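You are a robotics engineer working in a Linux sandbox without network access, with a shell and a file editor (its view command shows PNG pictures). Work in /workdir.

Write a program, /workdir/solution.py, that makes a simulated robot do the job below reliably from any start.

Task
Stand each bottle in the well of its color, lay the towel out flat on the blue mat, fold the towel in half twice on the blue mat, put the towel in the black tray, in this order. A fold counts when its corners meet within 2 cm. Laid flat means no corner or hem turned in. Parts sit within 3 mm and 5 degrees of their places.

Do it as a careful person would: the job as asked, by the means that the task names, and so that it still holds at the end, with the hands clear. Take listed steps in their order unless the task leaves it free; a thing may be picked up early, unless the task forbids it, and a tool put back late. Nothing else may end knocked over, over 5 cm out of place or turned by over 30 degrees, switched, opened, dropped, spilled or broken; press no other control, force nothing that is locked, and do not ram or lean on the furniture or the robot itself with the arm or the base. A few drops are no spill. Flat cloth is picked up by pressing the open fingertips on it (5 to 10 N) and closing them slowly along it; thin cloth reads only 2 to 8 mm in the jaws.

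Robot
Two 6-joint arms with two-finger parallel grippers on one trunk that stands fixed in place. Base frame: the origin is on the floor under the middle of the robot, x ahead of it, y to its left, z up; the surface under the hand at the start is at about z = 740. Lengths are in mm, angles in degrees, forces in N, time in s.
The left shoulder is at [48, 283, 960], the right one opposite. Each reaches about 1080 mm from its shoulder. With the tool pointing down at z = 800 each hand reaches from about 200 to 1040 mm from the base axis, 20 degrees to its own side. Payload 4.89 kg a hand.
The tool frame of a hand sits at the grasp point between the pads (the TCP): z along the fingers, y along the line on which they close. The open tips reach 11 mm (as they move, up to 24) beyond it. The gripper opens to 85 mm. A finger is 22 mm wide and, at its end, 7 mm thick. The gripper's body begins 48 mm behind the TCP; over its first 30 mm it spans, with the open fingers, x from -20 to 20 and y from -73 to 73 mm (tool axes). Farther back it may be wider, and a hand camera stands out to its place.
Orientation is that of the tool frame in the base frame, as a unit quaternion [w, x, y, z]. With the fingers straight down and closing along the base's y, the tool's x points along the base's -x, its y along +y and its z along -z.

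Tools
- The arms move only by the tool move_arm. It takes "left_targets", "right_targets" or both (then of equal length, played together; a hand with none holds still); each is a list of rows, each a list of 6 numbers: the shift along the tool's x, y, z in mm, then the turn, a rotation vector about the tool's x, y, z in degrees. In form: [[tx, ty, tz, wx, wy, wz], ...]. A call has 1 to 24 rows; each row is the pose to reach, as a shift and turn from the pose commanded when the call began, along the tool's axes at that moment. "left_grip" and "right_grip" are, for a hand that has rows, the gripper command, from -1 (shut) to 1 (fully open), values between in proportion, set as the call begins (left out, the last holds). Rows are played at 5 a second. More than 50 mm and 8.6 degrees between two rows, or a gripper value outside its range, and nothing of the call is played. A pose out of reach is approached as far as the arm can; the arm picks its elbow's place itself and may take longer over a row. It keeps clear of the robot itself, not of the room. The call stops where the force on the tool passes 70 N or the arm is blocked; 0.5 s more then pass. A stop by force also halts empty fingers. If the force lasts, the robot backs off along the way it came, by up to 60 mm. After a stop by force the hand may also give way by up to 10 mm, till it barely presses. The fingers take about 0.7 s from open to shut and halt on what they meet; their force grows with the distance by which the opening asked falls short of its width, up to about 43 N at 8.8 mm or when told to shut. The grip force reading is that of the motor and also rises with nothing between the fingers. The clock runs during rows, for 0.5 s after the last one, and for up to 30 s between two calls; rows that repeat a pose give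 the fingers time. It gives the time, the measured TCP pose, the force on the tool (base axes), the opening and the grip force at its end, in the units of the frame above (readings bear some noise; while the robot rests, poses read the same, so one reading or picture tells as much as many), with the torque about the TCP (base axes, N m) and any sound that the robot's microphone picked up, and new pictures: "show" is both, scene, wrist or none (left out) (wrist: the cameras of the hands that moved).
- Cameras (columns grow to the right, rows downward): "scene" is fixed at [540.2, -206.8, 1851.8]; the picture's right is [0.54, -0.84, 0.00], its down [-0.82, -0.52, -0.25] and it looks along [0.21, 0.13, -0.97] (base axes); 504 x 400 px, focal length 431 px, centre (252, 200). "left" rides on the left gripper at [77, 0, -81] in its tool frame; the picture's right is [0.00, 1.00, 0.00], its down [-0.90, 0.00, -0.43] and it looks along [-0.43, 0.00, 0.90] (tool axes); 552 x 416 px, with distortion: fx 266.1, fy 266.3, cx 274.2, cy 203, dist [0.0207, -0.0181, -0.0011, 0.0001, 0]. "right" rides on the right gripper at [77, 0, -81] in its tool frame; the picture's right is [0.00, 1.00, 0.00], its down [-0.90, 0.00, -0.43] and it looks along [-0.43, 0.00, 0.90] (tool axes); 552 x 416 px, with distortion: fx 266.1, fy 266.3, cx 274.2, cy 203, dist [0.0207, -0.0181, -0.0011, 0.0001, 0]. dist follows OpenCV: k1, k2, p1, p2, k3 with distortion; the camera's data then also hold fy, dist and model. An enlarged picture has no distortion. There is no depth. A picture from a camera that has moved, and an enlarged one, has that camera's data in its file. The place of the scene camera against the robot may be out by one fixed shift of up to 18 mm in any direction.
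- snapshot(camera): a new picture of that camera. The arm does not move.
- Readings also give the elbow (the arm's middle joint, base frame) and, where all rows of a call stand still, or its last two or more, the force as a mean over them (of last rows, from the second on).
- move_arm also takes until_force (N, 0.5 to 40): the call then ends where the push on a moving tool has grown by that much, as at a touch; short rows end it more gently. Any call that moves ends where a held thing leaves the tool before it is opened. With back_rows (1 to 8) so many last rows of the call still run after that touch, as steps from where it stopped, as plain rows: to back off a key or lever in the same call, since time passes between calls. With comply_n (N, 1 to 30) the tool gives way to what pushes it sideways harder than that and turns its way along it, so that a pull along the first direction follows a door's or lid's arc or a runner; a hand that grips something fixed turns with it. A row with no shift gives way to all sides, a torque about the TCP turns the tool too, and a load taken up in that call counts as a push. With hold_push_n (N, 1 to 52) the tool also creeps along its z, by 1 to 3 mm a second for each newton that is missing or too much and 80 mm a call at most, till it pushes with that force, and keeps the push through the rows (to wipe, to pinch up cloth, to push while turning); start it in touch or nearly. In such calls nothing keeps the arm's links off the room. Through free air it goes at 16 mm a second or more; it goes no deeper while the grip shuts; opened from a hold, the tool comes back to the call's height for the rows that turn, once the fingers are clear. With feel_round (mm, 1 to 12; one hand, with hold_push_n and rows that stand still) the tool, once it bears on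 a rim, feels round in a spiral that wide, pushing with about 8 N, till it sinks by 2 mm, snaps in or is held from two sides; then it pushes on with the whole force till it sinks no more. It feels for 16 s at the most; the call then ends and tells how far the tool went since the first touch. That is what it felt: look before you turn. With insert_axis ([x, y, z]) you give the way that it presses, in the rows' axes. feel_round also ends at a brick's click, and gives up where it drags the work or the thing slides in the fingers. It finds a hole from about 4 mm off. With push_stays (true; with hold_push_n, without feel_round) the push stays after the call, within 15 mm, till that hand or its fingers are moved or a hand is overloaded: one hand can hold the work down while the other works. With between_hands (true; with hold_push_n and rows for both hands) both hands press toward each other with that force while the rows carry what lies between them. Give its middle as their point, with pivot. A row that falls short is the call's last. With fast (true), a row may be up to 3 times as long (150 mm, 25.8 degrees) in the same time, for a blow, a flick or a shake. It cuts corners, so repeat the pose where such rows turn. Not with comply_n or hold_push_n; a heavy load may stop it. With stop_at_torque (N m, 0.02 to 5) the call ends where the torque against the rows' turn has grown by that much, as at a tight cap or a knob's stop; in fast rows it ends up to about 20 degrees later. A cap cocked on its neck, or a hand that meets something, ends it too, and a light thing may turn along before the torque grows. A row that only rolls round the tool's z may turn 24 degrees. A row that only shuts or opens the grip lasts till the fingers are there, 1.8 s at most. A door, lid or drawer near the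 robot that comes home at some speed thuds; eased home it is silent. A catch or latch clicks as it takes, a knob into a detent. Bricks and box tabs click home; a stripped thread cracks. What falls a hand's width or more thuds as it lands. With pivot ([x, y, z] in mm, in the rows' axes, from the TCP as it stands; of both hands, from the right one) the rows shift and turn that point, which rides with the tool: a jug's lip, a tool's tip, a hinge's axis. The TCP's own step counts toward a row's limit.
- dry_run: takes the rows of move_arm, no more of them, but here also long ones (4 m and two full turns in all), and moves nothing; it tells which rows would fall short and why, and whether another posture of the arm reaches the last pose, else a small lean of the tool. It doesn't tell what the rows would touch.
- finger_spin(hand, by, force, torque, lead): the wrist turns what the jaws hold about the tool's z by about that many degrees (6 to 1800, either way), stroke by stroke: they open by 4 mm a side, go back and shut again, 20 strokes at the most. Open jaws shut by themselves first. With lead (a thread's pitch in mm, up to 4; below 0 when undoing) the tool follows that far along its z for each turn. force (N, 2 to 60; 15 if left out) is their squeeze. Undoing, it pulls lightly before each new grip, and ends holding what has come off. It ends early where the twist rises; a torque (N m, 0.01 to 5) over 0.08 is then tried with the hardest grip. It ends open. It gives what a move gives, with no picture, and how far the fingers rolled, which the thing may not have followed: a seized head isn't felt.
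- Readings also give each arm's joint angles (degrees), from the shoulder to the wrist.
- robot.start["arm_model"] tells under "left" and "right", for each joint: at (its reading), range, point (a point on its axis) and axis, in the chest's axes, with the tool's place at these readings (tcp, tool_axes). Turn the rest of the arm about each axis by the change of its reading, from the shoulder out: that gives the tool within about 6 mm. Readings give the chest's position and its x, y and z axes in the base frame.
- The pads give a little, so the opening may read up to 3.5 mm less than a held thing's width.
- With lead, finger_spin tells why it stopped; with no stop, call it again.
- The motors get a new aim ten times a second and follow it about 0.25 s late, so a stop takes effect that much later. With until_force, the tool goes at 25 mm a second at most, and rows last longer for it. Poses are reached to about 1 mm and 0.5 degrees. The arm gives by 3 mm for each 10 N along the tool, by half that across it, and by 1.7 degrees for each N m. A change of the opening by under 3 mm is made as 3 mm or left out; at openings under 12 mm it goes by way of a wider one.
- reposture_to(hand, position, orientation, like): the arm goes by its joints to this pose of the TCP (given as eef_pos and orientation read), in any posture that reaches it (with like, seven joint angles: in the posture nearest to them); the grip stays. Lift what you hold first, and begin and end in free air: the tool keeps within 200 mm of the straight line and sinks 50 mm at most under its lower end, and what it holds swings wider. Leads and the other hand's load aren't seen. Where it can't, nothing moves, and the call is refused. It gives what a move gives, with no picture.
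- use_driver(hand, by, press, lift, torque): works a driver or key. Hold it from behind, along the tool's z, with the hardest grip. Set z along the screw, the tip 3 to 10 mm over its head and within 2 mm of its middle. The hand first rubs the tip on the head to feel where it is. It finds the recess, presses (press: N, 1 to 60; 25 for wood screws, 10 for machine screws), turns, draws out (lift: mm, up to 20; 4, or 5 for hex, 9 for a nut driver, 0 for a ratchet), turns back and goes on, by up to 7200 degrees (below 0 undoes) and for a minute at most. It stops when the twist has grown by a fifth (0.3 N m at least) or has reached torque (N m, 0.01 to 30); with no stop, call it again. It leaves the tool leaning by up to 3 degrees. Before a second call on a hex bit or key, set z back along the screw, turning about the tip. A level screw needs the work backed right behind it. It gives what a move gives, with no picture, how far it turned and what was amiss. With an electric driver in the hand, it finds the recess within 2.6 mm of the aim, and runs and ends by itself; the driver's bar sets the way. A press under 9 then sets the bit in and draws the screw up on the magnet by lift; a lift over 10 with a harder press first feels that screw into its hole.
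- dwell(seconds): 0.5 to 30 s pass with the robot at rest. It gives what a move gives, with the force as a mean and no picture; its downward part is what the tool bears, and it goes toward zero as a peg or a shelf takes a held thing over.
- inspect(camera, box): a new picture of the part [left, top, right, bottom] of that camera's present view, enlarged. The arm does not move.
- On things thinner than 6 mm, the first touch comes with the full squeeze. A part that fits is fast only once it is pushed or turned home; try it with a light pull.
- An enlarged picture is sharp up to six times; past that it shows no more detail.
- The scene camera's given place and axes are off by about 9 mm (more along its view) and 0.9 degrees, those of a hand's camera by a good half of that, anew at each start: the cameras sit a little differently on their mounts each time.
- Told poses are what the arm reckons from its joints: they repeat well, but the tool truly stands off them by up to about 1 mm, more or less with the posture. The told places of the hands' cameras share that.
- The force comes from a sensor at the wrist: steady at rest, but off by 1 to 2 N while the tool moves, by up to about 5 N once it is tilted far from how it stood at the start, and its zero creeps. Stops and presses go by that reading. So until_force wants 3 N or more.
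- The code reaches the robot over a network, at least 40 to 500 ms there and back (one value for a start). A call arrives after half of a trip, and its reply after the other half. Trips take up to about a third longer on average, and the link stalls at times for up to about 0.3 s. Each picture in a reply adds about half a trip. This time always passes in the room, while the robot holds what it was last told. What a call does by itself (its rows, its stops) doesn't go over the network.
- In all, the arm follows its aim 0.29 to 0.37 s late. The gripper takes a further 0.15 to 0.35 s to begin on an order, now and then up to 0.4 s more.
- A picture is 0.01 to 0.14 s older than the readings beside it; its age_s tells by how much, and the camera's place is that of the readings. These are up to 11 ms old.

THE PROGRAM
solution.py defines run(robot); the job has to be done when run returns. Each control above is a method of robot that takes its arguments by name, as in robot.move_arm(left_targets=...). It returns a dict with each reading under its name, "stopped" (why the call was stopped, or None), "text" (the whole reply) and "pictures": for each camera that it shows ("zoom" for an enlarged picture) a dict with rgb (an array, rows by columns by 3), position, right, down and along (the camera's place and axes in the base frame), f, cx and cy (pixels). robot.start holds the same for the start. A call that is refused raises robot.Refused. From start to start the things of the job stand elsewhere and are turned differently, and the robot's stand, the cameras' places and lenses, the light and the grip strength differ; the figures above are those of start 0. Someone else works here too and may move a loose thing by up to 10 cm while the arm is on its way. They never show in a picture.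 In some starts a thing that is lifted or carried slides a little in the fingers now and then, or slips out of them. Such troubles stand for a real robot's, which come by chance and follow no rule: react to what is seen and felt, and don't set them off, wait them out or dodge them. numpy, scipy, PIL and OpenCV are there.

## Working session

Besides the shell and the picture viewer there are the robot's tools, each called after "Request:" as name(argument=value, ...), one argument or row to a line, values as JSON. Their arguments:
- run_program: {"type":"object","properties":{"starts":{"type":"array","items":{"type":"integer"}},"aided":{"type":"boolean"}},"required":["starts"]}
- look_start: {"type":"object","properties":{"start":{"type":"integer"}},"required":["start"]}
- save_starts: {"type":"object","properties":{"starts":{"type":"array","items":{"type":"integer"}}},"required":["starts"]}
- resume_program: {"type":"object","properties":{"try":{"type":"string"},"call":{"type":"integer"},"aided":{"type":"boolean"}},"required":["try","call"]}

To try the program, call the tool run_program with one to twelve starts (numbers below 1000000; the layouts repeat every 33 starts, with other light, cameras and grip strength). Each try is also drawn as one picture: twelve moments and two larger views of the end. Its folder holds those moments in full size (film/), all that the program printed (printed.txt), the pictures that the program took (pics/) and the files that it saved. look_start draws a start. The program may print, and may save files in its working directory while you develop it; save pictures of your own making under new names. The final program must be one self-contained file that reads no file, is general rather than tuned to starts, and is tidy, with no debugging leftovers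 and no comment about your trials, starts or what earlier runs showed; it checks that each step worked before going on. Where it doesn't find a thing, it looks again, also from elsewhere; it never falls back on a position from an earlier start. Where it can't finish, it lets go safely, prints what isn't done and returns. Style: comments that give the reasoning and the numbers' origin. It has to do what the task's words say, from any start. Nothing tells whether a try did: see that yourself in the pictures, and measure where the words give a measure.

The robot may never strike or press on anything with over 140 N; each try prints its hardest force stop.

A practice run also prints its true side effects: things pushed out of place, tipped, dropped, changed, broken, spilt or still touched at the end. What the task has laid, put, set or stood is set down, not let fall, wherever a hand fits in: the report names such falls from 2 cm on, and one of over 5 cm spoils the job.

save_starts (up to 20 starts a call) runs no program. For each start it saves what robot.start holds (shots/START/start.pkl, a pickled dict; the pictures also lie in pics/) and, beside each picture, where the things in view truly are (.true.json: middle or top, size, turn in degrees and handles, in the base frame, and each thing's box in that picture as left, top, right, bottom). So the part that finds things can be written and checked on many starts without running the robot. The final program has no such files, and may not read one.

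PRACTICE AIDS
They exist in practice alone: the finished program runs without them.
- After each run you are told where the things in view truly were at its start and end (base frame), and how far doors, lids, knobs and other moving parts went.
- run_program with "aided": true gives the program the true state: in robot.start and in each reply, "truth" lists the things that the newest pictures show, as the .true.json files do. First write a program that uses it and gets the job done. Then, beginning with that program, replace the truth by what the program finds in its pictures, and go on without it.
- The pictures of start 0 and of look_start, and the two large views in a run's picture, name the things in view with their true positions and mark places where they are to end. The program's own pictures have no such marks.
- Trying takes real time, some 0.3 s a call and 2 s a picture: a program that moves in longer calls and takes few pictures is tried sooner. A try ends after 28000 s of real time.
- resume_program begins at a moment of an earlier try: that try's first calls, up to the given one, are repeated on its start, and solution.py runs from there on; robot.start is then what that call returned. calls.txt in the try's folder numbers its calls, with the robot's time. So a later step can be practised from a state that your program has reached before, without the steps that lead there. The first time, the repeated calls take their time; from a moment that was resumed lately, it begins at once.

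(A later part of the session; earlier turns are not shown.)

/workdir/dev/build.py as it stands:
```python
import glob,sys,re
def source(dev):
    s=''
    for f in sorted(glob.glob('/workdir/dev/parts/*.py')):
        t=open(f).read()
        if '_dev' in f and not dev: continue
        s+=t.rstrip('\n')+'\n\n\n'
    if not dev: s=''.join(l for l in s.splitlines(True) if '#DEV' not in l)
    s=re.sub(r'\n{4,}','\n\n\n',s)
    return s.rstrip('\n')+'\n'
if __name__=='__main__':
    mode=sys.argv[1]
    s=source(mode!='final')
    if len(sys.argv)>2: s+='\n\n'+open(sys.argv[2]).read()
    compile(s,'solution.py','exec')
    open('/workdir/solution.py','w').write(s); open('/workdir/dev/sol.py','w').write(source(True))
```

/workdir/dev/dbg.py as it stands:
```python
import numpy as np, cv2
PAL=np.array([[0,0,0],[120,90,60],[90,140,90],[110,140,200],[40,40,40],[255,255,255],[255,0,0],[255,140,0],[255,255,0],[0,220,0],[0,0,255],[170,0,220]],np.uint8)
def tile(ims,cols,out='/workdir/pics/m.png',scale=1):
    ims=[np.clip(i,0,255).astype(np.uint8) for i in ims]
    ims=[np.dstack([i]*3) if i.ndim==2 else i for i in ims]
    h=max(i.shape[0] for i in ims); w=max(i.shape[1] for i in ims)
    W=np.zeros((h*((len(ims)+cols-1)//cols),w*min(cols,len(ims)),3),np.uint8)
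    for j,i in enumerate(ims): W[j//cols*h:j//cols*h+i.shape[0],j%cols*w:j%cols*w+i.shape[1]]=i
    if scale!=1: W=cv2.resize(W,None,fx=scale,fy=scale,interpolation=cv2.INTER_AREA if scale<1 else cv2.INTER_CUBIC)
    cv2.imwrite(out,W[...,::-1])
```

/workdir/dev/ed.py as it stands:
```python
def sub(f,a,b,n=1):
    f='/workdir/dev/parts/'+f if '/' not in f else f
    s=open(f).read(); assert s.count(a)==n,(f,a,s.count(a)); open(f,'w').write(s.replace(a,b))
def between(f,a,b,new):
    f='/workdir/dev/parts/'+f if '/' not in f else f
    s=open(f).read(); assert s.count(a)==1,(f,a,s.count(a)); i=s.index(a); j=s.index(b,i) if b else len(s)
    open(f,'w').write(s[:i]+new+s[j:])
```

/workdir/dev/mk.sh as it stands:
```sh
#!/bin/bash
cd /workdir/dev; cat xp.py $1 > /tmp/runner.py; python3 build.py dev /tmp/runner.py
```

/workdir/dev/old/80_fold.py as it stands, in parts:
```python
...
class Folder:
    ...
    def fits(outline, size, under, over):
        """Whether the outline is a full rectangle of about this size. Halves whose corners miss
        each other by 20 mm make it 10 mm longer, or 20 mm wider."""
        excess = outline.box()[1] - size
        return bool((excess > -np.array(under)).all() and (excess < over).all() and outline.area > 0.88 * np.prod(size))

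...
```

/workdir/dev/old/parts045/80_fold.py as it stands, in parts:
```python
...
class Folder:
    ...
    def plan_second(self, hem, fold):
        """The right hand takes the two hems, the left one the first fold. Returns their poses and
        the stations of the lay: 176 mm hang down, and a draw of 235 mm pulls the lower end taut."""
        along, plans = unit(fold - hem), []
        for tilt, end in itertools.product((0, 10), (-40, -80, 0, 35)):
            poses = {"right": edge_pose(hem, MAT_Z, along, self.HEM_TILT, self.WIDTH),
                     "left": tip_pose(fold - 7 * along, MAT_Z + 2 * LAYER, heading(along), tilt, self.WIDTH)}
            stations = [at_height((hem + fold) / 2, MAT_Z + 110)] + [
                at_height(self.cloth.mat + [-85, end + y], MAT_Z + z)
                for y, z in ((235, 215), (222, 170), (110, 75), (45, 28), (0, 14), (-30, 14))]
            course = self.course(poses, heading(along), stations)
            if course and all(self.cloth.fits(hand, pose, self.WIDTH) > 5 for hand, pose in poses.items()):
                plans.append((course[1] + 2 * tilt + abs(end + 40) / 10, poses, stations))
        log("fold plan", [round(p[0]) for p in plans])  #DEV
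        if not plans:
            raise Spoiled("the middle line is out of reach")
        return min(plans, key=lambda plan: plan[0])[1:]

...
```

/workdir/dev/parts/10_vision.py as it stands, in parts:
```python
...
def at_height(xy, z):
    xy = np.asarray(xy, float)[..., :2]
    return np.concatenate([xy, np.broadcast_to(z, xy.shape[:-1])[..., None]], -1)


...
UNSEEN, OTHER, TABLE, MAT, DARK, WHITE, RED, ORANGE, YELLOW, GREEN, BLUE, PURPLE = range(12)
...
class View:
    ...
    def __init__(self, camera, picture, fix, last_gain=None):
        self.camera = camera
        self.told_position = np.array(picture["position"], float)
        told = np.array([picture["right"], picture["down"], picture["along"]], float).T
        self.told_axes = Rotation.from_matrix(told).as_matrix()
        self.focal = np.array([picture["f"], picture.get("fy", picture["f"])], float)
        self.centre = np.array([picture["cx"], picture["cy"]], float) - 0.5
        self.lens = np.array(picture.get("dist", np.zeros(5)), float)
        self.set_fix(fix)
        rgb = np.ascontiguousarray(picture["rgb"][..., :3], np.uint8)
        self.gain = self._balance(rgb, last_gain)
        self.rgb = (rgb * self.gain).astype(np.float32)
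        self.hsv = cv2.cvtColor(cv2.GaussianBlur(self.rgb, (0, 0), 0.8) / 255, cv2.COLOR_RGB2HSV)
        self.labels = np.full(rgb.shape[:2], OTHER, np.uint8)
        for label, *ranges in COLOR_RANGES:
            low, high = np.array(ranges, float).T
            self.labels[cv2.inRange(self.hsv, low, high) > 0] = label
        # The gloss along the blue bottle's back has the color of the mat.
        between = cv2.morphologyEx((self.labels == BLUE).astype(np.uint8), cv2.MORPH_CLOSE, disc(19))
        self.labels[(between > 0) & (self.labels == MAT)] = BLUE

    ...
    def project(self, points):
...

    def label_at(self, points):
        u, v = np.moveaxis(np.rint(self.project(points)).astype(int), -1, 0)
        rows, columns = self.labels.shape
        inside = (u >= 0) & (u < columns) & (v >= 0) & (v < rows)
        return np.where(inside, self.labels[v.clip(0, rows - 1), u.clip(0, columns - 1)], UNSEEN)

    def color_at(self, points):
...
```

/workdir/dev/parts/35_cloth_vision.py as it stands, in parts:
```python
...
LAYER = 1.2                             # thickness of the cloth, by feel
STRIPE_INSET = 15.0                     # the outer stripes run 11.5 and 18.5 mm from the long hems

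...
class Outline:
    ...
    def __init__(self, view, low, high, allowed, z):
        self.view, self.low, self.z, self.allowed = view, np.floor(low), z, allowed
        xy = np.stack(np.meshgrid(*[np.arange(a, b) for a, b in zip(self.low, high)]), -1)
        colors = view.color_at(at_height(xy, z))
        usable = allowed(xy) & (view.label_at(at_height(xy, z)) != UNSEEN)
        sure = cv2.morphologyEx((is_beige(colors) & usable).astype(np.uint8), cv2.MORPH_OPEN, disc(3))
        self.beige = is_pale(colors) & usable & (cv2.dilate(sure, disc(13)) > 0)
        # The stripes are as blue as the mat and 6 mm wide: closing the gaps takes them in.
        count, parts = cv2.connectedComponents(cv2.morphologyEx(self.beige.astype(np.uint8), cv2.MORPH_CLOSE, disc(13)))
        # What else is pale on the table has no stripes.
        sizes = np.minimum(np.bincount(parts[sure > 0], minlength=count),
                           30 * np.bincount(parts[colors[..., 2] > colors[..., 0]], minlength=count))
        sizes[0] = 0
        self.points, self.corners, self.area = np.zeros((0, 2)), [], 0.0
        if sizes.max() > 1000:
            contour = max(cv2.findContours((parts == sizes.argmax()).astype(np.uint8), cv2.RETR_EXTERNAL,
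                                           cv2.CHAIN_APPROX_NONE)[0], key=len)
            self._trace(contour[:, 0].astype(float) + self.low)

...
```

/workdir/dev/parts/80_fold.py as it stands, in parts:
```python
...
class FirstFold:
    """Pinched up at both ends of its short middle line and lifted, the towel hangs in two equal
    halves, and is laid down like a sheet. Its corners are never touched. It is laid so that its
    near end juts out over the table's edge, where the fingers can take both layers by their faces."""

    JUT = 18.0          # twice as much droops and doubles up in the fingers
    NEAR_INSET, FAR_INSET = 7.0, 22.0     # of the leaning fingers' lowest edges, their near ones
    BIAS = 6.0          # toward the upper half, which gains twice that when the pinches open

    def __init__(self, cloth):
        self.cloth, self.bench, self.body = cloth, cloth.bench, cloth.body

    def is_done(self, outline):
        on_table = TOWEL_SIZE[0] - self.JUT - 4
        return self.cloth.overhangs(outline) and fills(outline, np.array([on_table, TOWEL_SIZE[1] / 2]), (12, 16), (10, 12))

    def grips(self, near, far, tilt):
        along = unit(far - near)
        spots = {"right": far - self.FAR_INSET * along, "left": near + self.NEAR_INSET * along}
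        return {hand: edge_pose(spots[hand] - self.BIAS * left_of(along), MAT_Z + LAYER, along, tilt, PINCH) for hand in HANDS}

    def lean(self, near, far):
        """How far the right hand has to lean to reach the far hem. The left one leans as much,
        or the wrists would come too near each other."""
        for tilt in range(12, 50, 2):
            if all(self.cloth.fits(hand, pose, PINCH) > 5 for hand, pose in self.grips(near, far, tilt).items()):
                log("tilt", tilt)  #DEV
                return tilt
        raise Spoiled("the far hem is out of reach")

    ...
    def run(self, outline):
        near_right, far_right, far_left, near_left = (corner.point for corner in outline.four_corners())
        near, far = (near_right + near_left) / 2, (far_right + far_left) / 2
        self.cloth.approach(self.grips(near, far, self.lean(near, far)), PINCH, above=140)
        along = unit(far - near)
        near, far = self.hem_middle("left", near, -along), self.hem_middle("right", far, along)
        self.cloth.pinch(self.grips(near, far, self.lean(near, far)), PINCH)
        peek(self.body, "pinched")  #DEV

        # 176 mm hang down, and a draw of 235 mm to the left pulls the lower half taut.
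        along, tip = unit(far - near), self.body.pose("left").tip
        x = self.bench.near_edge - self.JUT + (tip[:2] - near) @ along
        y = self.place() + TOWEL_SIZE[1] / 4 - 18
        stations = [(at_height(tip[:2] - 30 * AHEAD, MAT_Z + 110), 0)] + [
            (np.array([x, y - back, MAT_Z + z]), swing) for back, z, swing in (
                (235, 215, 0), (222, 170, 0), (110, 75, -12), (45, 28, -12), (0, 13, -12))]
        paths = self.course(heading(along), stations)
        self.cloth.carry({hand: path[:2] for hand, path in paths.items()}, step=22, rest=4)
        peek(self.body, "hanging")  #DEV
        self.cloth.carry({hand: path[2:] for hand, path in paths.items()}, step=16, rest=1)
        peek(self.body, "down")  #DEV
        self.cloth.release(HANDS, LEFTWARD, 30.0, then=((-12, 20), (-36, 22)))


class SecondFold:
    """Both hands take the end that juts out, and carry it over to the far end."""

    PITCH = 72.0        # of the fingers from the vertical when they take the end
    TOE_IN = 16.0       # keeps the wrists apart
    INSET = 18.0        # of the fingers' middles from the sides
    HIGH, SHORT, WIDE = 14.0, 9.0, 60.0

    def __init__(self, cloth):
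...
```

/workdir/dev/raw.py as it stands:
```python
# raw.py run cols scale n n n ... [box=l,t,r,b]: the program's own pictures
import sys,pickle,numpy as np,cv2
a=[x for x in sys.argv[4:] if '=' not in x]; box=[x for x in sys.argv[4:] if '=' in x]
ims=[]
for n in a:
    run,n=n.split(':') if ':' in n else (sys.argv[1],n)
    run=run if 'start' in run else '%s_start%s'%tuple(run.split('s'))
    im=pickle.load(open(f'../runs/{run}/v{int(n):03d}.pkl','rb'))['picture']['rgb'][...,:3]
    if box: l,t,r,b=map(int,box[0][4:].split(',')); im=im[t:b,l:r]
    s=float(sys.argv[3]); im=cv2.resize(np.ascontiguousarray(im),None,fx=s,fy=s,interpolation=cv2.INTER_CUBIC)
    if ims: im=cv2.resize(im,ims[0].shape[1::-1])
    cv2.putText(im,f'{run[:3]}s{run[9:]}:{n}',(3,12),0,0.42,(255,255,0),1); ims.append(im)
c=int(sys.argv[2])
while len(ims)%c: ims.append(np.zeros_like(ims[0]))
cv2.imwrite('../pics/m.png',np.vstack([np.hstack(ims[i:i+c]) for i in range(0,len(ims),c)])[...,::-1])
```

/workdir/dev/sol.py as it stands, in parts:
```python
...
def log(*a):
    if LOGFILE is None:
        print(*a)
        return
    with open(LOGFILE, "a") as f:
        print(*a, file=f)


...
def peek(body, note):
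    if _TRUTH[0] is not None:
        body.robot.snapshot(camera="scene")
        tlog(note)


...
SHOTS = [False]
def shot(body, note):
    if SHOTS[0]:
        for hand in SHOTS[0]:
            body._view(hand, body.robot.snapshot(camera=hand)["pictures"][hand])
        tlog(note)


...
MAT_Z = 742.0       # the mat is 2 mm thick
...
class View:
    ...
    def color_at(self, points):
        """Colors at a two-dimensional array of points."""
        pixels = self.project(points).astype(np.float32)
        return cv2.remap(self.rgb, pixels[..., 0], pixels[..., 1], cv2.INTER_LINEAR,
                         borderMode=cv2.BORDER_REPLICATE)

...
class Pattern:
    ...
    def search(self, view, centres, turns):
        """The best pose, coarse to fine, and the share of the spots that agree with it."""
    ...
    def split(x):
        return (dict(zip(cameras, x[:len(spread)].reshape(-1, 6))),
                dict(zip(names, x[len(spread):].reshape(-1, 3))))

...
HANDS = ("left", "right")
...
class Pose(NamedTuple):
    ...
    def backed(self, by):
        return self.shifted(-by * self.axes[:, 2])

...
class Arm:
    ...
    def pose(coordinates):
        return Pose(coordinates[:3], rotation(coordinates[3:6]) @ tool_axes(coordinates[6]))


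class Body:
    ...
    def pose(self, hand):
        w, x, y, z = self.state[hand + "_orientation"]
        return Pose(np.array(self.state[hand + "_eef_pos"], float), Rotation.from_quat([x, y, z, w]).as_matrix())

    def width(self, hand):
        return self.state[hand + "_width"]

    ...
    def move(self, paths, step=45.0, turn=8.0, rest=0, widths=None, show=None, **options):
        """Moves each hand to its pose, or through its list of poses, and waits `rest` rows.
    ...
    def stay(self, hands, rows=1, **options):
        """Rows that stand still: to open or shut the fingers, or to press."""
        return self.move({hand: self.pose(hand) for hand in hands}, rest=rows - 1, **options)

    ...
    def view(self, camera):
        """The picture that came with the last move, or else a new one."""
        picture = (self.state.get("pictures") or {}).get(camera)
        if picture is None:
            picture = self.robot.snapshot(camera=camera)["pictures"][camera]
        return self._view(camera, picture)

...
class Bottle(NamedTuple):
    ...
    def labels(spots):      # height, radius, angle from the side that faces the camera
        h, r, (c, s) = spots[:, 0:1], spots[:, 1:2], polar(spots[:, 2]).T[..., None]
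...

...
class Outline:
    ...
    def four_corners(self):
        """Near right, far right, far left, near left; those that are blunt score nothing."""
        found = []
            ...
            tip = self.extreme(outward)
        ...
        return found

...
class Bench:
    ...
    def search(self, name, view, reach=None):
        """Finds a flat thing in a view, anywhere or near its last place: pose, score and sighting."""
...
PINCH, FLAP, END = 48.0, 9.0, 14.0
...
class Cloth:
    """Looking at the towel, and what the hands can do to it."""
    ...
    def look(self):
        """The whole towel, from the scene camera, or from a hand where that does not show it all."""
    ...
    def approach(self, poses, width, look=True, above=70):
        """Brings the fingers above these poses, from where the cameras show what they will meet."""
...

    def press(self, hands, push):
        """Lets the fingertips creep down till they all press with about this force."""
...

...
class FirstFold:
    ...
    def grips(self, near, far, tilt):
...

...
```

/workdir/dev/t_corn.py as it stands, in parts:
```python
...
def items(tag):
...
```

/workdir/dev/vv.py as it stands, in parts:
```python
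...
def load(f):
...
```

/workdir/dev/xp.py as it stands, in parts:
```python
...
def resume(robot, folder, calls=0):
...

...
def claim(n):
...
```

```bash
cd /workdir/dev; python3 - <<'E'
from ed import *
sub('80_fold.py',"    BIAS = 6.0          # toward the upper half, which gains twice that when the pinches open\n",
"    BIAS = 6.0          # toward the upper half, which gains twice that when the pinches open\n    WIDTH = PINCH\n    WAY = ((235, 215, 0), (222, 170, 0), (110, 75, -12), (45, 28, -12), (0, 13, -12))\n")
s=open('parts/80_fold.py').read()
i=s.index('class SecondFold')
a,b=s[:i],s[i:]
a=a.replace('tilt, PINCH) for hand','tilt, self.WIDTH) for hand').replace('fits(hand, pose, PINCH)','fits(hand, pose, self.WIDTH)').replace('far)), PINCH','far)), self.WIDTH')
a=a.replace("""            (np.array([x, y - back, MAT_Z + z]), swing) for back, z, swing in (
                (235, 215, 0), (222, 170, 0), (110, 75, -12), (45, 28, -12), (0, 13, -12))]""","""            (np.array([x, y - back, MAT_Z + z]), swing) for back, z, swing in self.WAY]""")
open('parts/80_fold.py','w').write(a+b)
E
cat > r_f1.py <<'E'
import json
def run(robot):
    V = json.load(open('/workdir/dev/variants.json'))
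    k = claim(len(V)); folder, calls, params = V[k]
    body, bench = resume(robot, folder, calls); log("variant", k, folder, params)
    cloth = Cloth(bench); f = FirstFold(cloth)
    for n, v in params.items(): setattr(f, n, v)
    try:
        f.run(cloth.look())
        peek(body, "end")
    except Spoiled as e:
        log("SPOILED", e)
E
grep -n "def resume" -A8 xp.py | head -3
python3 - <<'E'
# robot.start at a resumed moment tells the mat's place only through bench.pkl, so choose by the pose
E
cat > r_f1.py <<'E'
import json
def run(robot):
    V = json.load(open('/workdir/dev/variants.json'))
    clock = robot.start["clock"]
    # the moment is known by its clock
    mine = [i for i, v in enumerate(V) if abs(float([l for l in open(f"/workdir/runs/{v[0]}/calls.txt") if l.split()[0] == str(v[1])][0].split()[1]) - clock) < 3]
    for k in mine:
        try:
            os.close(os.open(f"/workdir/dev/claims/{k}", os.O_CREAT | os.O_EXCL)); break
        except FileExistsError: pass
    folder, calls, params = V[k]
    body, bench = resume(robot, folder, calls); log("variant", k, folder, calls, params)
    cloth = Cloth(bench); f = FirstFold(cloth)
    for n, v in params.items(): setattr(f, n, v)
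    SHOTS[0] = ["left"]
    try:
        f.run(cloth.look())
        peek(body, "end")
    except Spoiled as e:
        log("SPOILED", e)
E
python3 - <<'E'
from ed import *
sub('80_fold.py','''        peek(self.body, "pinched")  #DEV\n''','''        shot(self.body, "pinched")  #DEV\n''')
sub('80_fold.py','''        peek(self.body, "hanging")  #DEV\n''','''        peek(self.body, "hanging")  #DEV\n''')
import json
LONG=[(270,215,0),(245,170,0),(135,75,-12),(60,28,-12),(0,13,-12)]
json.dump([["082_start7",159,dict(NEAR_INSET=20,WAY=LONG)],
["082_start7",159,dict(BIAS=0,WIDTH=56,WAY=LONG)],
["082_start11",167,dict(NEAR_INSET=20,WAY=LONG)],
["082_start11",167,dict(BIAS=0,WIDTH=56,WAY=LONG)]],open('variants.json','w'))
E
sed -n '164,171p' ../runs/082_start11/calls.txt; head -3 ../runs/082_start11/calls.txt; rm -f claims/*; ./mk.sh r_f1.py
```

```text
2:def resume(robot, folder, calls=0):
3-    robot = Spy(robot); _CALLS[0] = calls
4-    d = _pickle.load(open(f"/workdir/runs/{folder}/bench.pkl", "rb"))
164 470.9 s move_arm
165 478.1 s move_arm
166 479.5 s move_arm
167 484.5 s move_arm
168 484.7 s snapshot
169 485.3 s inspect
170 490.9 s move_arm
171 494.4 s move_arm
1 3.4 s move_arm
2 9.7 s move_arm
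3 14.1 s move_arm
```

Request:
resume_program(
  try="082_start7",
  call=159,
  aided=true,
)

```text
start 7: the program ran to its end; ended at 458 s after 20 calls; force stops 0; side effects: none; picture: runs/083_start7/film.png
truly, at the start (base frame, mm): color wheel caddy middle [698.0, -274.0, 758.0], turned 5.0 degrees; white squeeze bottle middle [829.0, -21.0, 798.0], turned -14.0 degrees; red squeeze bottle middle [792.0, 219.0, 798.0], turned -25.0 degrees; orange squeeze bottle middle [881.0, 89.0, 798.0], turned -19.0 degrees; yellow squeeze bottle middle [742.0, -77.0, 798.0], turned 162.0 degrees; green squeeze bottle middle [715.0, 33.0, 798.0], turned -51.0 degrees; blue squeeze bottle middle [897.0, -123.0, 798.0], turned -82.0 degrees; purple squeeze bottle middle [898.0, 180.0, 798.0], turned 145.0 degrees; towel middle [839.0, 439.0, 760.0], its own corners [[813.0, 428.0, 741.0], [897.0, 342.0, 753.0], [871.0, 454.0, 755.0], [743.0, 556.0, 741.0]], 27% lying open; blue mat top [815.0, 35.0, 742.0], turned -90.0 degrees; linen tray top [928.0, -374.0, 744.0], turned -80.0 degrees
truly, at the end (base frame, mm): color wheel caddy middle [698.0, -274.0, 758.0], turned 5.0 degrees; white squeeze bottle middle [698.0, -274.0, 804.0], turned -14.0 degrees; red squeeze bottle middle [721.0, -224.0, 804.0], turned 30.0 degrees; orange squeeze bottle middle [753.0, -269.0, 804.0], turned -4.0 degrees; yellow squeeze bottle middle [730.0, -318.0, 804.0], turned 126.0 degrees; green squeeze bottle middle [673.0, -323.0, 804.0], turned -6.0 degrees; blue squeeze bottle middle [643.0, -278.0, 804.0], turned -72.0 degrees; purple squeeze bottle middle [666.0, -229.0, 804.0], turned 101.0 degrees; towel middle [711.0, 40.0, 744.0], its own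 corners [[569.0, -60.0, 741.0], [864.0, -53.0, 743.0], [855.0, -53.0, 745.0], [558.0, -41.0, 743.0]], 51% lying open; blue mat top [815.0, 35.0, 742.0], turned -90.0 degrees; linen tray top [928.0, -374.0, 744.0], turned -80.0 degrees
```

Request:
resume_program(
  try="082_start7",
  call=159,
  aided=true,
)

```text
start 7: the program ran to its end; ended at 458 s after 20 calls; force stops 0; side effects: none; picture: runs/084_start7/film.png
truly, at the start (base frame, mm): color wheel caddy middle [698.0, -274.0, 758.0], turned 5.0 degrees; white squeeze bottle middle [829.0, -21.0, 798.0], turned -14.0 degrees; red squeeze bottle middle [792.0, 219.0, 798.0], turned -25.0 degrees; orange squeeze bottle middle [881.0, 89.0, 798.0], turned -19.0 degrees; yellow squeeze bottle middle [742.0, -77.0, 798.0], turned 162.0 degrees; green squeeze bottle middle [715.0, 33.0, 798.0], turned -51.0 degrees; blue squeeze bottle middle [897.0, -123.0, 798.0], turned -82.0 degrees; purple squeeze bottle middle [898.0, 180.0, 798.0], turned 145.0 degrees; towel middle [839.0, 439.0, 760.0], its own corners [[813.0, 428.0, 741.0], [897.0, 342.0, 753.0], [871.0, 454.0, 755.0], [743.0, 556.0, 741.0]], 27% lying open; blue mat top [815.0, 35.0, 742.0], turned -90.0 degrees; linen tray top [928.0, -374.0, 744.0], turned -80.0 degrees
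truly, at the end (base frame, mm): color wheel caddy middle [698.0, -274.0, 758.0], turned 5.0 degrees; white squeeze bottle middle [698.0, -274.0, 804.0], turned -14.0 degrees; red squeeze bottle middle [721.0, -224.0, 804.0], turned 30.0 degrees; orange squeeze bottle middle [753.0, -269.0, 804.0], turned -4.0 degrees; yellow squeeze bottle middle [730.0, -318.0, 804.0], turned 126.0 degrees; green squeeze bottle middle [673.0, -323.0, 804.0], turned -6.0 degrees; blue squeeze bottle middle [643.0, -278.0, 804.0], turned -72.0 degrees; purple squeeze bottle middle [666.0, -229.0, 804.0], turned 101.0 degrees; towel middle [716.0, 43.0, 744.0], its own corners [[566.0, -40.0, 740.0], [862.0, -54.0, 743.0], [864.0, -53.0, 744.0], [569.0, -51.0, 743.0]], 51% lying open; blue mat top [815.0, 35.0, 742.0], turned -90.0 degrees; linen tray top [928.0, -374.0, 744.0], turned -80.0 degrees
```

Request:
resume_program(
  try="082_start11",
  call=167,
  aided=true,
)

```text
start 11: the program ran to its end; ended at 530 s after 20 calls; force stops 0; side effects: none; picture: runs/085_start11/film.png
truly, at the start (base frame, mm): color wheel caddy middle [702.0, -361.0, 758.0], turned 177.0 degrees; white squeeze bottle middle [962.0, -4.0, 798.0], turned 103.0 degrees; red squeeze bottle middle [921.0, -77.0, 798.0], turned 145.0 degrees; orange squeeze bottle middle [737.0, -36.0, 798.0], turned -82.0 degrees; yellow squeeze bottle middle [744.0, -187.0, 798.0], turned -107.0 degrees; green squeeze bottle middle [833.0, 16.0, 798.0], turned 41.0 degrees; blue squeeze bottle middle [846.0, 98.0, 798.0], turned -76.0 degrees; purple squeeze bottle middle [665.0, -50.0, 798.0], turned -145.0 degrees; towel middle [840.0, 364.0, 763.0], its own corners [[789.0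, 339.0, 741.0], [916.0, 265.0, 760.0], [915.0, 353.0, 753.0], [754.0, 469.0, 742.0]], 25% lying open; blue mat top [815.0, -15.0, 742.0], turned -90.0 degrees; linen tray top [925.0, -419.0, 744.0], turned -87.0 degrees; black tray middle [925.0, -419.0, 752.0], turned -87.0 degrees
truly, at the end (base frame, mm): color wheel caddy middle [703.0, -361.0, 758.0], turned 177.0 degrees; white squeeze bottle middle [704.0, -360.0, 804.0], turned 103.0 degrees; red squeeze bottle middle [673.0, -407.0, 804.0], turned -140.0 degrees; orange squeeze bottle middle [648.0, -358.0, 804.0], turned -82.0 degrees; yellow squeeze bottle middle [678.0, -313.0, 804.0], turned -138.0 degrees; green squeeze bottle middle [733.0, -315.0, 804.0], turned 16.0 degrees; blue squeeze bottle middle [757.0, -364.0, 804.0], turned 104.0 degrees; purple squeeze bottle middle [728.0, -410.0, 804.0], turned 176.0 degrees; towel middle [717.0, -4.0, 744.0], its own corners [[867.0, -94.0, 743.0], [570.0, -94.0, 741.0], [570.0, -98.0, 743.0], [865.0, -98.0, 744.0]], 52% lying open; blue mat top [815.0, -15.0, 742.0], turned -90.0 degrees; linen tray top [925.0, -419.0, 744.0], turned -87.0 degrees
```

Request:
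resume_program(
  try="082_start11",
  call=167,
  aided=true,
)

```text
start 11: the program ran to its end; ended at 530 s after 20 calls; force stops 0; side effects: none; picture: runs/086_start11/film.png
truly, at the start (base frame, mm): color wheel caddy middle [702.0, -361.0, 758.0], turned 177.0 degrees; white squeeze bottle middle [962.0, -4.0, 798.0], turned 103.0 degrees; red squeeze bottle middle [921.0, -77.0, 798.0], turned 145.0 degrees; orange squeeze bottle middle [737.0, -36.0, 798.0], turned -82.0 degrees; yellow squeeze bottle middle [744.0, -187.0, 798.0], turned -107.0 degrees; green squeeze bottle middle [833.0, 16.0, 798.0], turned 41.0 degrees; blue squeeze bottle middle [846.0, 98.0, 798.0], turned -76.0 degrees; purple squeeze bottle middle [665.0, -50.0, 798.0], turned -145.0 degrees; towel middle [840.0, 364.0, 763.0], its own corners [[789.0, 339.0, 741.0], [916.0, 265.0, 760.0], [915.0, 353.0, 753.0], [754.0, 469.0, 742.0]], 25% lying open; blue mat top [815.0, -15.0, 742.0], turned -90.0 degrees; linen tray top [925.0, -419.0, 744.0], turned -87.0 degrees; black tray middle [925.0, -419.0, 752.0], turned -87.0 degrees
truly, at the end (base frame, mm): color wheel caddy middle [703.0, -361.0, 758.0], turned 177.0 degrees; white squeeze bottle middle [704.0, -360.0, 804.0], turned 103.0 degrees; red squeeze bottle middle [673.0, -407.0, 804.0], turned -140.0 degrees; orange squeeze bottle middle [648.0, -358.0, 804.0], turned -82.0 degrees; yellow squeeze bottle middle [678.0, -313.0, 804.0], turned -138.0 degrees; green squeeze bottle middle [733.0, -315.0, 804.0], turned 16.0 degrees; blue squeeze bottle middle [757.0, -364.0, 804.0], turned 104.0 degrees; purple squeeze bottle middle [728.0, -410.0, 804.0], turned 176.0 degrees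; towel middle [715.0, 7.0, 744.0], its own corners [[859.0, -84.0, 743.0], [562.0, -78.0, 741.0], [574.0, -86.0, 742.0], [870.0, -80.0, 743.0]], 48% lying open; blue mat top [815.0, -15.0, 742.0], turned -90.0 degrees; linen tray top [925.0, -419.0, 744.0], turned -87.0 degrees
```

```bash
cd /workdir/dev; cat > f1s.py <<'E'
import sys,re,glob
for r in sys.argv[1:]:
  for d in sorted(glob.glob(f'../runs/{r}_start*')):
    last=''
    for l in open(d+'/log.txt'):
        if l.startswith('variant'): print(d[8:],re.sub(r"'WAY': \[\[(\d+).*?\]\]",r'WAY\1',l.strip()))
        if l.startswith('  [#'): last=l
        if l.startswith('SPOI'): print('  ',l.strip())
        if l.startswith('T #') and any(k in l for k in ('pinched','hanging',' end ')):
            print('   ',l.split()[2],re.search(r'\[\[.*?\]\]',l)[0].replace(' ',''),re.search(r'd03 \d+ d12 \d+',l)[0],re.findall(r' w([\d.]+)',last))
E
python3 f1s.py 083 084 085 086; for r in 083_start7 084_start7 085_start11 086_start11; do grep -E "view" ../runs/$r/log.txt | tr '\n' ' '; echo; done; python3 raw.py x 2 0.9 083s7:5 084s7:5 085s11:5 086s11:5
```

```text
083_start7 variant 0 082_start7 159 {'NEAR_INSET': 20, WAY270}
    pinched [[637,217,743],[933,225,743],[939,-133,743],[643,-137,744]] d03 354 d12 358 ['4.3', '6.3']
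    hanging [[566,-145,771],[860,-146,769],[853,-148,772],[559,-162,794]] d03 29 d12 8 ['2.3', '2.3']
    end [[569,-60,741],[864,-53,743],[855,-53,745],[558,-41,743]] d03 22 d12 9 ['30.4', '30.4']
084_start7 variant 1 082_start7 159 {'BIAS': 0, 'WIDTH': 56, WAY270}
    pinched [[635,219,743],[929,226,743],[940,-129,743],[643,-136,744]] d03 355 d12 355 ['2.6', '4.0']
    hanging [[569,-146,773],[863,-144,767],[864,-147,768],[571,-153,771]] d03 8 d12 3 ['2.6', '2.6']
    end [[566,-40,740],[862,-54,743],[864,-53,744],[569,-51,743]] d03 12 d12 2 ['29.7', '30.0']
085_start11 variant 2 082_start11 167 {'NEAR_INSET': 20, WAY270}
    pinched [[936,170,743],[639,171,743],[639,-185,743],[936,-187,743]] d03 357 d12 356 ['2.4', '3.5']
    hanging [[865,-181,771],[572,-182,772],[571,-195,774],[863,-182,771]] d03 2 d12 13 ['2.4', '2.4']
    end [[867,-94,743],[570,-94,741],[570,-98,743],[865,-98,744]] d03 5 d12 4 ['30.4', '30.4']
086_start11 variant 3 082_start11 167 {'BIAS': 0, 'WIDTH': 56, WAY270}
    pinched [[934,168,743],[637,165,743],[634,-165,743],[930,-175,743]] d03 343 d12 330 ['8.8', '5.3']
    hanging [[856,-178,773],[561,-177,783],[572,-186,779],[863,-175,785]] d03 14 d12 15 ['2.9', '2.0']
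    end [[859,-84,743],[562,-78,741],[574,-86,742],[870,-80,743]] d03 12 d12 14 ['30.4', '29.9']
  view 1 scene   view 2 scene   view 3 left   view 4 right   view 5 left 
  view 1 scene   view 2 scene   view 3 left   view 4 right   view 5 left 
  view 1 scene   view 2 scene   view 3 left   view 4 right   view 5 left 
  view 1 scene   view 2 scene   view 3 left   view 4 right   view 5 left 
```

View /workdir/pics/m.png

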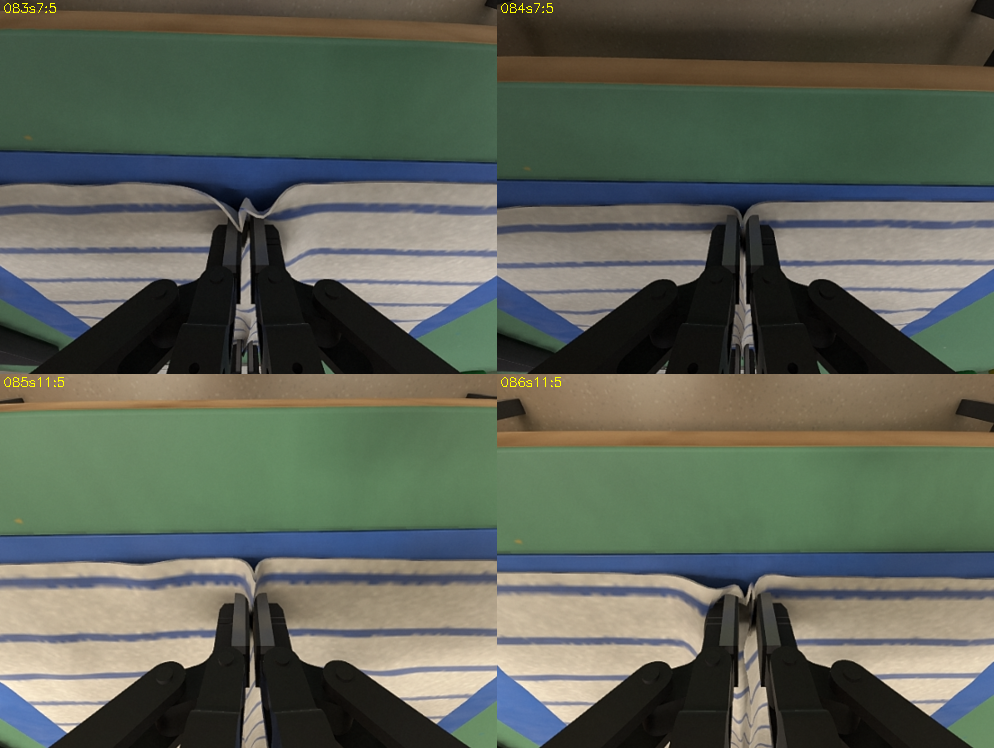

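```bash
cd /workdir/dev; cat > r_pin.py <<'E'
import json
def run(robot):
    V = json.load(open('/workdir/dev/variants.json'))
    clock = robot.start["clock"]
    mine = [i for i, v in enumerate(V) if abs(float([l for l in open(f"/workdir/runs/{v[0]}/calls.txt") if l.split()[0] == str(v[1])][0].split()[1]) - clock) < 3]
    for k in mine:
        try:
            os.close(os.open(f"/workdir/dev/claims/{k}", os.O_CREAT | os.O_EXCL)); break
        except FileExistsError: pass
    folder, calls, tests = V[k]
    body, bench = resume(robot, folder, calls); log("variant", k, folder, calls, tests)
    cloth = Cloth(bench); f = FirstFold(cloth)
    nr, fr, fl, nl = (c.point for c in cloth.look().four_corners())
    near, far = (nr + nl) / 2, (fr + fl) / 2
    first = True
    for y, w in tests:
        f.WIDTH, f.BIAS = w, -y
        f.FAR_INSET = 40
        g = f.grips(near, far, 16)
        if first: cloth.approach(g, w, look=False, above=30)
        else: body.move({h: [body.pose(h).backed(20), p.backed(20)] for h, p in g.items()}, widths=dict.fromkeys(HANDS, w))
        first = False
        body.move({h: p.backed(2) for h, p in g.items()}, step=15, rest=1)
        cloth.press(HANDS, 8.0)
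        for opening in np.linspace(w, 0, int(np.ceil(w / 14)) + 1)[1:]:
            body.stay(HANDS, hold_push_n=8.0, widths=dict.fromkeys(HANDS, opening), show="wrist" if opening == 0 else None)
        v = [body.view(h).number for h in HANDS]
        log("PIN", y, w, body.width("left"), body.width("right"), v)
        body.stay(HANDS, rows=2, hold_push_n=4.0, widths=dict.fromkeys(HANDS, w))
E
python3 - <<'E'
import json
json.dump([["082_start7",159,[(-140,34),(-72,40),(-3,34),(66,40),(134,28)]],
["082_start11",167,[(-140,40),(-72,34),(-3,40),(66,28),(134,34)]]],open('variants.json','w'))
E
rm -f claims/*; ./mk.sh r_pin.py
```

```text
(no output)
```

Request:
resume_program(
  try="082_start7",
  call=159,
)

```text
start 7: the program ran to its end; ended at 507 s after 40 calls; force stops 0; side effects: drop towel is still touched; picture: runs/087_start7/film.png
truly, at the start (base frame, mm): color wheel caddy middle [698.0, -274.0, 758.0], turned 5.0 degrees; white squeeze bottle middle [829.0, -21.0, 798.0], turned -14.0 degrees; red squeeze bottle middle [792.0, 219.0, 798.0], turned -25.0 degrees; orange squeeze bottle middle [881.0, 89.0, 798.0], turned -19.0 degrees; yellow squeeze bottle middle [742.0, -77.0, 798.0], turned 162.0 degrees; green squeeze bottle middle [715.0, 33.0, 798.0], turned -51.0 degrees; blue squeeze bottle middle [897.0, -123.0, 798.0], turned -82.0 degrees; purple squeeze bottle middle [898.0, 180.0, 798.0], turned 145.0 degrees; towel middle [839.0, 439.0, 760.0], its own corners [[813.0, 428.0, 741.0], [897.0, 342.0, 753.0], [871.0, 454.0, 755.0], [743.0, 556.0, 741.0]], 27% lying open; blue mat top [815.0, 35.0, 742.0], turned -90.0 degrees; linen tray top [928.0, -374.0, 744.0], turned -80.0 degrees
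truly, at the end (base frame, mm): color wheel caddy middle [698.0, -274.0, 758.0], turned 5.0 degrees; white squeeze bottle middle [698.0, -274.0, 804.0], turned -14.0 degrees; red squeeze bottle middle [721.0, -224.0, 804.0], turned 30.0 degrees; orange squeeze bottle middle [753.0, -269.0, 804.0], turned -4.0 degrees; yellow squeeze bottle middle [730.0, -318.0, 804.0], turned 126.0 degrees; green squeeze bottle middle [673.0, -323.0, 804.0], turned -6.0 degrees; blue squeeze bottle middle [643.0, -278.0, 804.0], turned -72.0 degrees; purple squeeze bottle middle [666.0, -229.0, 804.0], turned 101.0 degrees; towel middle [784.0, 19.0, 746.0], its own corners [[628.0, 164.0, 743.0], [917.0, 191.0, 743.0], [940.0, -136.0, 743.0], [646.0, -157.0, 744.0]], 83% lying open; blue mat top [815.0, 35.0, 742.0], turned -90.0 degrees; linen tray top [928.0, -374.0, 744.0], turned -80.0 degrees; leaflet middle [1203.0, -105.0, 873.0], turned -90.0 degrees
```

Request:
resume_program(
  try="082_start11",
  call=167,
)

```text
start 11: the program ran to its end; ended at 578 s after 39 calls; force stops 0; side effects: drop towel is still touched; picture: runs/088_start11/film.png
truly, at the start (base frame, mm): color wheel caddy middle [702.0, -361.0, 758.0], turned 177.0 degrees; white squeeze bottle middle [962.0, -4.0, 798.0], turned 103.0 degrees; red squeeze bottle middle [921.0, -77.0, 798.0], turned 145.0 degrees; orange squeeze bottle middle [737.0, -36.0, 798.0], turned -82.0 degrees; yellow squeeze bottle middle [744.0, -187.0, 798.0], turned -107.0 degrees; green squeeze bottle middle [833.0, 16.0, 798.0], turned 41.0 degrees; blue squeeze bottle middle [846.0, 98.0, 798.0], turned -76.0 degrees; purple squeeze bottle middle [665.0, -50.0, 798.0], turned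 -145.0 degrees; towel middle [840.0, 364.0, 763.0], its own corners [[789.0, 339.0, 741.0], [916.0, 265.0, 760.0], [915.0, 353.0, 753.0], [754.0, 469.0, 742.0]], 25% lying open; blue mat top [815.0, -15.0, 742.0], turned -90.0 degrees; linen tray top [925.0, -419.0, 744.0], turned -87.0 degrees; black tray middle [925.0, -419.0, 752.0], turned -87.0 degrees
truly, at the end (base frame, mm): color wheel caddy middle [703.0, -361.0, 758.0], turned 177.0 degrees; white squeeze bottle middle [704.0, -360.0, 804.0], turned 103.0 degrees; red squeeze bottle middle [673.0, -407.0, 804.0], turned -140.0 degrees; orange squeeze bottle middle [648.0, -358.0, 804.0], turned -82.0 degrees; yellow squeeze bottle middle [678.0, -313.0, 804.0], turned -138.0 degrees; green squeeze bottle middle [733.0, -315.0, 804.0], turned 16.0 degrees; blue squeeze bottle middle [757.0, -364.0, 804.0], turned 104.0 degrees; purple squeeze bottle middle [728.0, -410.0, 804.0], turned 176.0 degrees; towel middle [790.0, -29.0, 746.0], its own corners [[940.0, 136.0, 743.0], [651.0, 122.0, 743.0], [643.0, -183.0, 751.0], [929.0, -205.0, 743.0]], 84% lying open; blue mat top [815.0, -15.0, 742.0], turned -90.0 degrees; linen tray top [925.0, -419.0, 744.0], turned -87.0 degrees; leaflet middle [1174.0, -169.0, 873.0], turned -89.0 degrees
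```

```bash
cd /workdir/dev; grep -h PIN ../runs/087*/log.txt ../runs/088*/log.txt; python3 raw.py x 5 1.0 087s7:3 087s7:5 087s7:7 087s7:9 087s7:11 087s7:4 087s7:6 087s7:8 087s7:10 087s7:12 088s11:3 088s11:5 088s11:7 088s11:9 088s11:11 088s11:4 088s11:6 088s11:8 088s11:10 088s11:12 box=176,170,376,340
```

```text
PIN -140 34 2.3 4.3 [3, 4]
PIN -72 40 5.9 5.0 [5, 6]
PIN -3 34 3.3 7.9 [7, 8]
PIN 66 40 2.6 3.6 [9, 10]
PIN 134 28 3.6 2.0 [11, 12]
PIN -140 40 4.8 2.4 [3, 4]
PIN -72 34 2.4 4.0 [5, 6]
PIN -3 40 4.0 7.3 [7, 8]
PIN 66 28 0.0 2.4 [9, 10]
PIN 134 34 3.3 6.8 [11, 12]
```

View /workdir/pics/m.png

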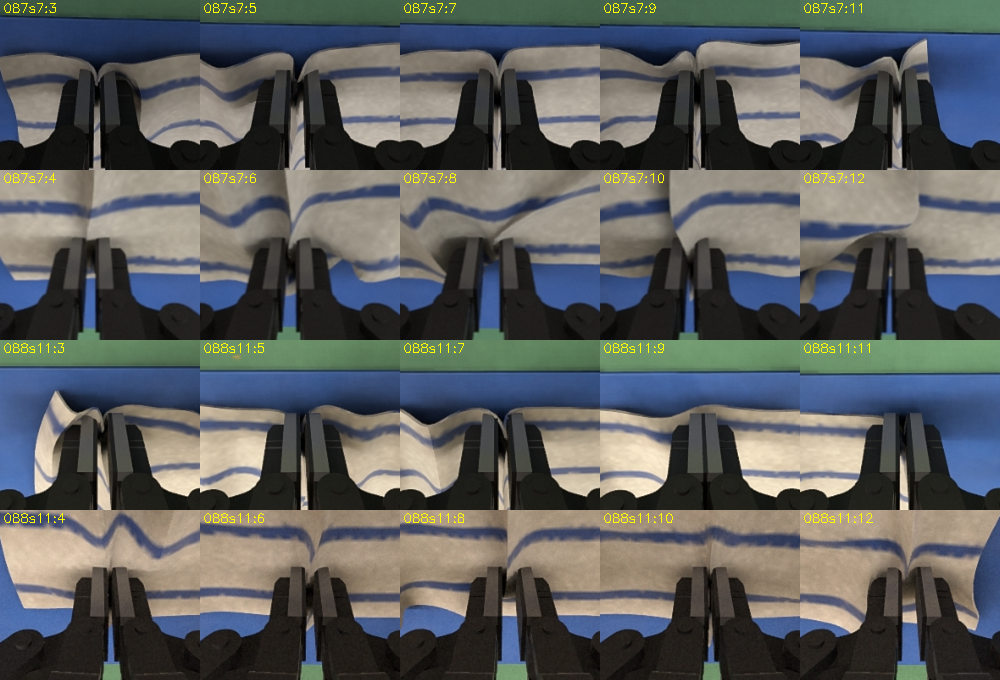

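```bash
cd /workdir/dev; sed -n '333,338p' ../runs/082_start6/log.txt | cut -c1-200; sed -n '369,373p' ../runs/082_start15/log.txt | cut -c1-100;  sed -n '332,337p' ../runs/082_start4/log.txt | cut -c1-100; cat vv.py
```

```text
ys {'left': np.float64(76.5), 'right': np.float64(-81.49852567109619)} far {'left': np.float64(865.5), 'right': np.float64(868.4548033012188)} skew -0.2410240363160554
  [#190 549.7s/1332] L[530.3  83.5 846.6] e[-1.1  0.1 -0.4] F[1.2 0.1 1.1] w85.1 R[530.8 -88.5 846.8] e[-0.6 -0.1 -0.2] F[-0.6 -1.6  2. ] w85.1 {'left_grip': 1.0, 'right_grip': 1.0} 
  view 64 left
confirm [0.3 4.8]
  view 65 right
confirm [inf inf]
  [#191 542.4s/934] L[530.   89.  847.8] e[-1.5 -0.4  0.8] F[ 2.1  0.7 -0.3] w85.1 R[531.1 -89.3 847
  view 75 left
confirm [1.5 9.1]
  view 76 right
confirm [inf inf]
ys {'left': np.float64(79.5), 'right': np.float64(-77.71529088941668)} far {'left': np.float64(864.4
  [#185 481.3s/952] L[529.9  86.  845.8] e[-1.  -0.4 -1.2] F[-0.3  1.4  1.5] w85.1 R[528.6 -84.9 846
  view 63 left
confirm [7.2 6. ]
  view 64 right
confirm [5.2 1.2]
import pickle,glob,json,numpy as np,cv2
import build; exec(build.source(True))
LOGFILE=None
from dbg import tile
def load(f):
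    d=pickle.load(open(f,'rb')); v=View(d['camera'],d['picture'],d['fix'],d['gain']); v.state=d['state']; return v
def pose_of(v,h=None):
    h=h or v.camera; w,x,y,z=v.state[h+'_orientation']
    return Pose(np.array(v.state[h+'_eef_pos'],float),Rotation.from_quat([x,y,z,w]).as_matrix())
def pic(png,fix):
    import json
    d=json.load(open(png[:-4]+'.json')); d['rgb']=cv2.imread(png)[...,::-1]
    return View('x',d,fix)
def ortho(v,x0,x1,y0,y1,cell=1.0,z=744.):
    xs=np.arange(x1,x0,-cell); ys=np.arange(y1,y0,-cell)
    return v.color_at(at_height(np.stack(np.meshgrid(xs,ys,indexing='ij'),-1),z))
def draw(o,low,high,true=None,cell=1.5,text=None):
    im=np.clip(ortho(o.view,low[0],high[0],low[1],high[1],cell,o.z),0,255).astype(np.uint8).copy()
    px=lambda p:(int(round((high[1]-p[1])/cell)),int(round((high[0]-p[0])/cell)))
    for p in o.points[::4]: cv2.circle(im,px(p),0,(255,255,255),-1)
    for c in o.corners:
        col=(255,0,0) if c.score>0.5 else (255,200,0)
        cv2.line(im,px(c.point),px(c.point+25*c.inward),col,1); 
        if c.score>0.3: cv2.line(im,px(c.point),px(c.point+40*c.hem),(255,0,255),1)
        cv2.putText(im,f'{c.score:.1f}',tuple(np.add(px(c.point-16*c.inward),(-10,4))),0,0.4,col,1)
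    if true is not None:
        for p in true: cv2.circle(im,px(p),3,(0,255,255),1)
    if text: cv2.putText(im,text,(3,12),0,0.42,(255,255,255),1)
    return im
```

```bash
cd /workdir/dev; python3 raw.py x 3 0.65 082s6:64 082s6:65 082s15:75 082s15:76 082s4:63 082s4:64; python3 - <<'E'
from vv import *
for r,n in (('6',64),('6',65),('15',75),('15',76),('4',63),('4',64)):
    v=load(f'../runs/082_start{r}/v{n:03d}.pkl'); 
    print(r,n,v.gain.round(2), v.color_at(np.array([[[700,0,745.],[700,30,745],[700,-50,745],[800,0,745],[800,-60,745]]])).round().tolist())
E
```

```text
6 64 [0.8 0.9 0.9] [[[202.0, 193.0, 169.0], [206.0, 199.0, 172.0], [210.0, 201.0, 177.0], [209.0, 202.0, 181.0], [207.0, 198.0, 173.0]]]
6 65 [0.8 0.9 0.9] [[[209.0, 215.0, 194.0], [208.0, 216.0, 196.0], [209.0, 218.0, 197.0], [209.0, 221.0, 204.0], [209.0, 221.0, 206.0]]]
15 75 [0.8 0.8 0.8] [[[197.0, 186.0, 164.0], [195.0, 186.0, 164.0], [200.0, 192.0, 172.0], [129.0, 127.0, 132.0], [171.0, 168.0, 166.0]]]
15 76 [0.8 0.9 1.1] [[[208.0, 217.0, 195.0], [208.0, 221.0, 203.0], [209.0, 220.0, 202.0], [188.0, 194.0, 195.0], [203.0, 212.0, 206.0]]]
4 63 [1. 1. 1.] [[[228.0, 214.0, 190.0], [228.0, 215.0, 189.0], [227.0, 215.0, 192.0], [151.0, 150.0, 151.0], [157.0, 154.0, 156.0]]]
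4 64 [0.9 0.9 0.9] [[[208.0, 200.0, 175.0], [207.0, 200.0, 174.0], [210.0, 202.0, 175.0], [149.0, 149.0, 146.0], [149.0, 149.0, 150.0]]]
```

View /workdir/pics/m.png

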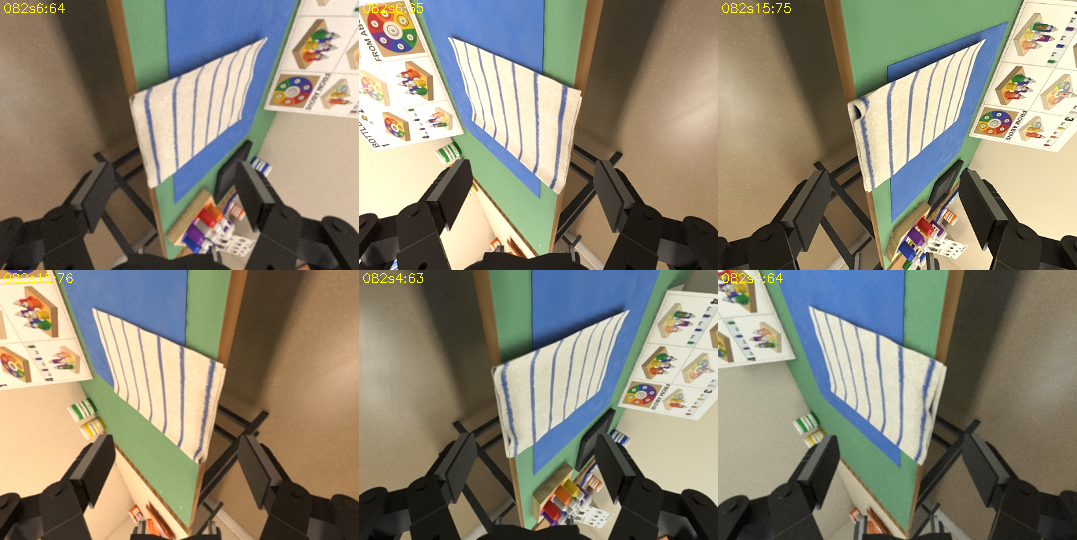

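```bash
cd /workdir/dev; python3 - <<'E'
from ed import *
sub('10_vision.py',"""        self.hsv = cv2.cvtColor(""","""        self.burnt = (rgb[..., 0] > 248) & (rgb.min(-1) > 150)      # too bright to tell its color
        self.hsv = cv2.cvtColor(""")
sub('10_vision.py',"""    def label_at(self, points):
        u, v = np.moveaxis(np.rint(self.project(points)).astype(int), -1, 0)
        rows, columns = self.labels.shape
        inside = (u >= 0) & (u < columns) & (v >= 0) & (v < rows)
        return np.where(inside, self.labels[v.clip(0, rows - 1), u.clip(0, columns - 1)], UNSEEN)
""","""    def _look_up(self, image, points, outside):
        u, v = np.moveaxis(np.rint(self.project(points)).astype(int), -1, 0)
        rows, columns = image.shape
        inside = (u >= 0) & (u < columns) & (v >= 0) & (v < rows)
        return np.where(inside, image[v.clip(0, rows - 1), u.clip(0, columns - 1)], outside)

    def label_at(self, points):
        return self._look_up(self.labels, points, UNSEEN)

    def burnt_at(self, points):
        return self._look_up(self.burnt, points, False)
""")
sub('35_cloth_vision.py',"""        colors = view.color_at(at_height(xy, z))
""","""        colors = view.color_at(at_height(xy, z))
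        colors[view.burnt_at(at_height(xy, z))] = TOWEL_RGB
""")
sub('35_cloth_vision.py',"""STRIPE_INSET = 15.0 ""","""TOWEL_RGB = (212.0, 200.0, 170.0)
STRIPE_INSET = 15.0 """)
E
python3 raw.py x 4 0.5 082s2:58 082s2:59 082s2:60 082s2:62 082s13:59 082s13:60 082s13:61 082s13:63 082s4:62 082s4:63 082s4:64 082s4:66 082s2:63 082s2:67 082s13:64 082s13:68
```

```text
(no output)
```

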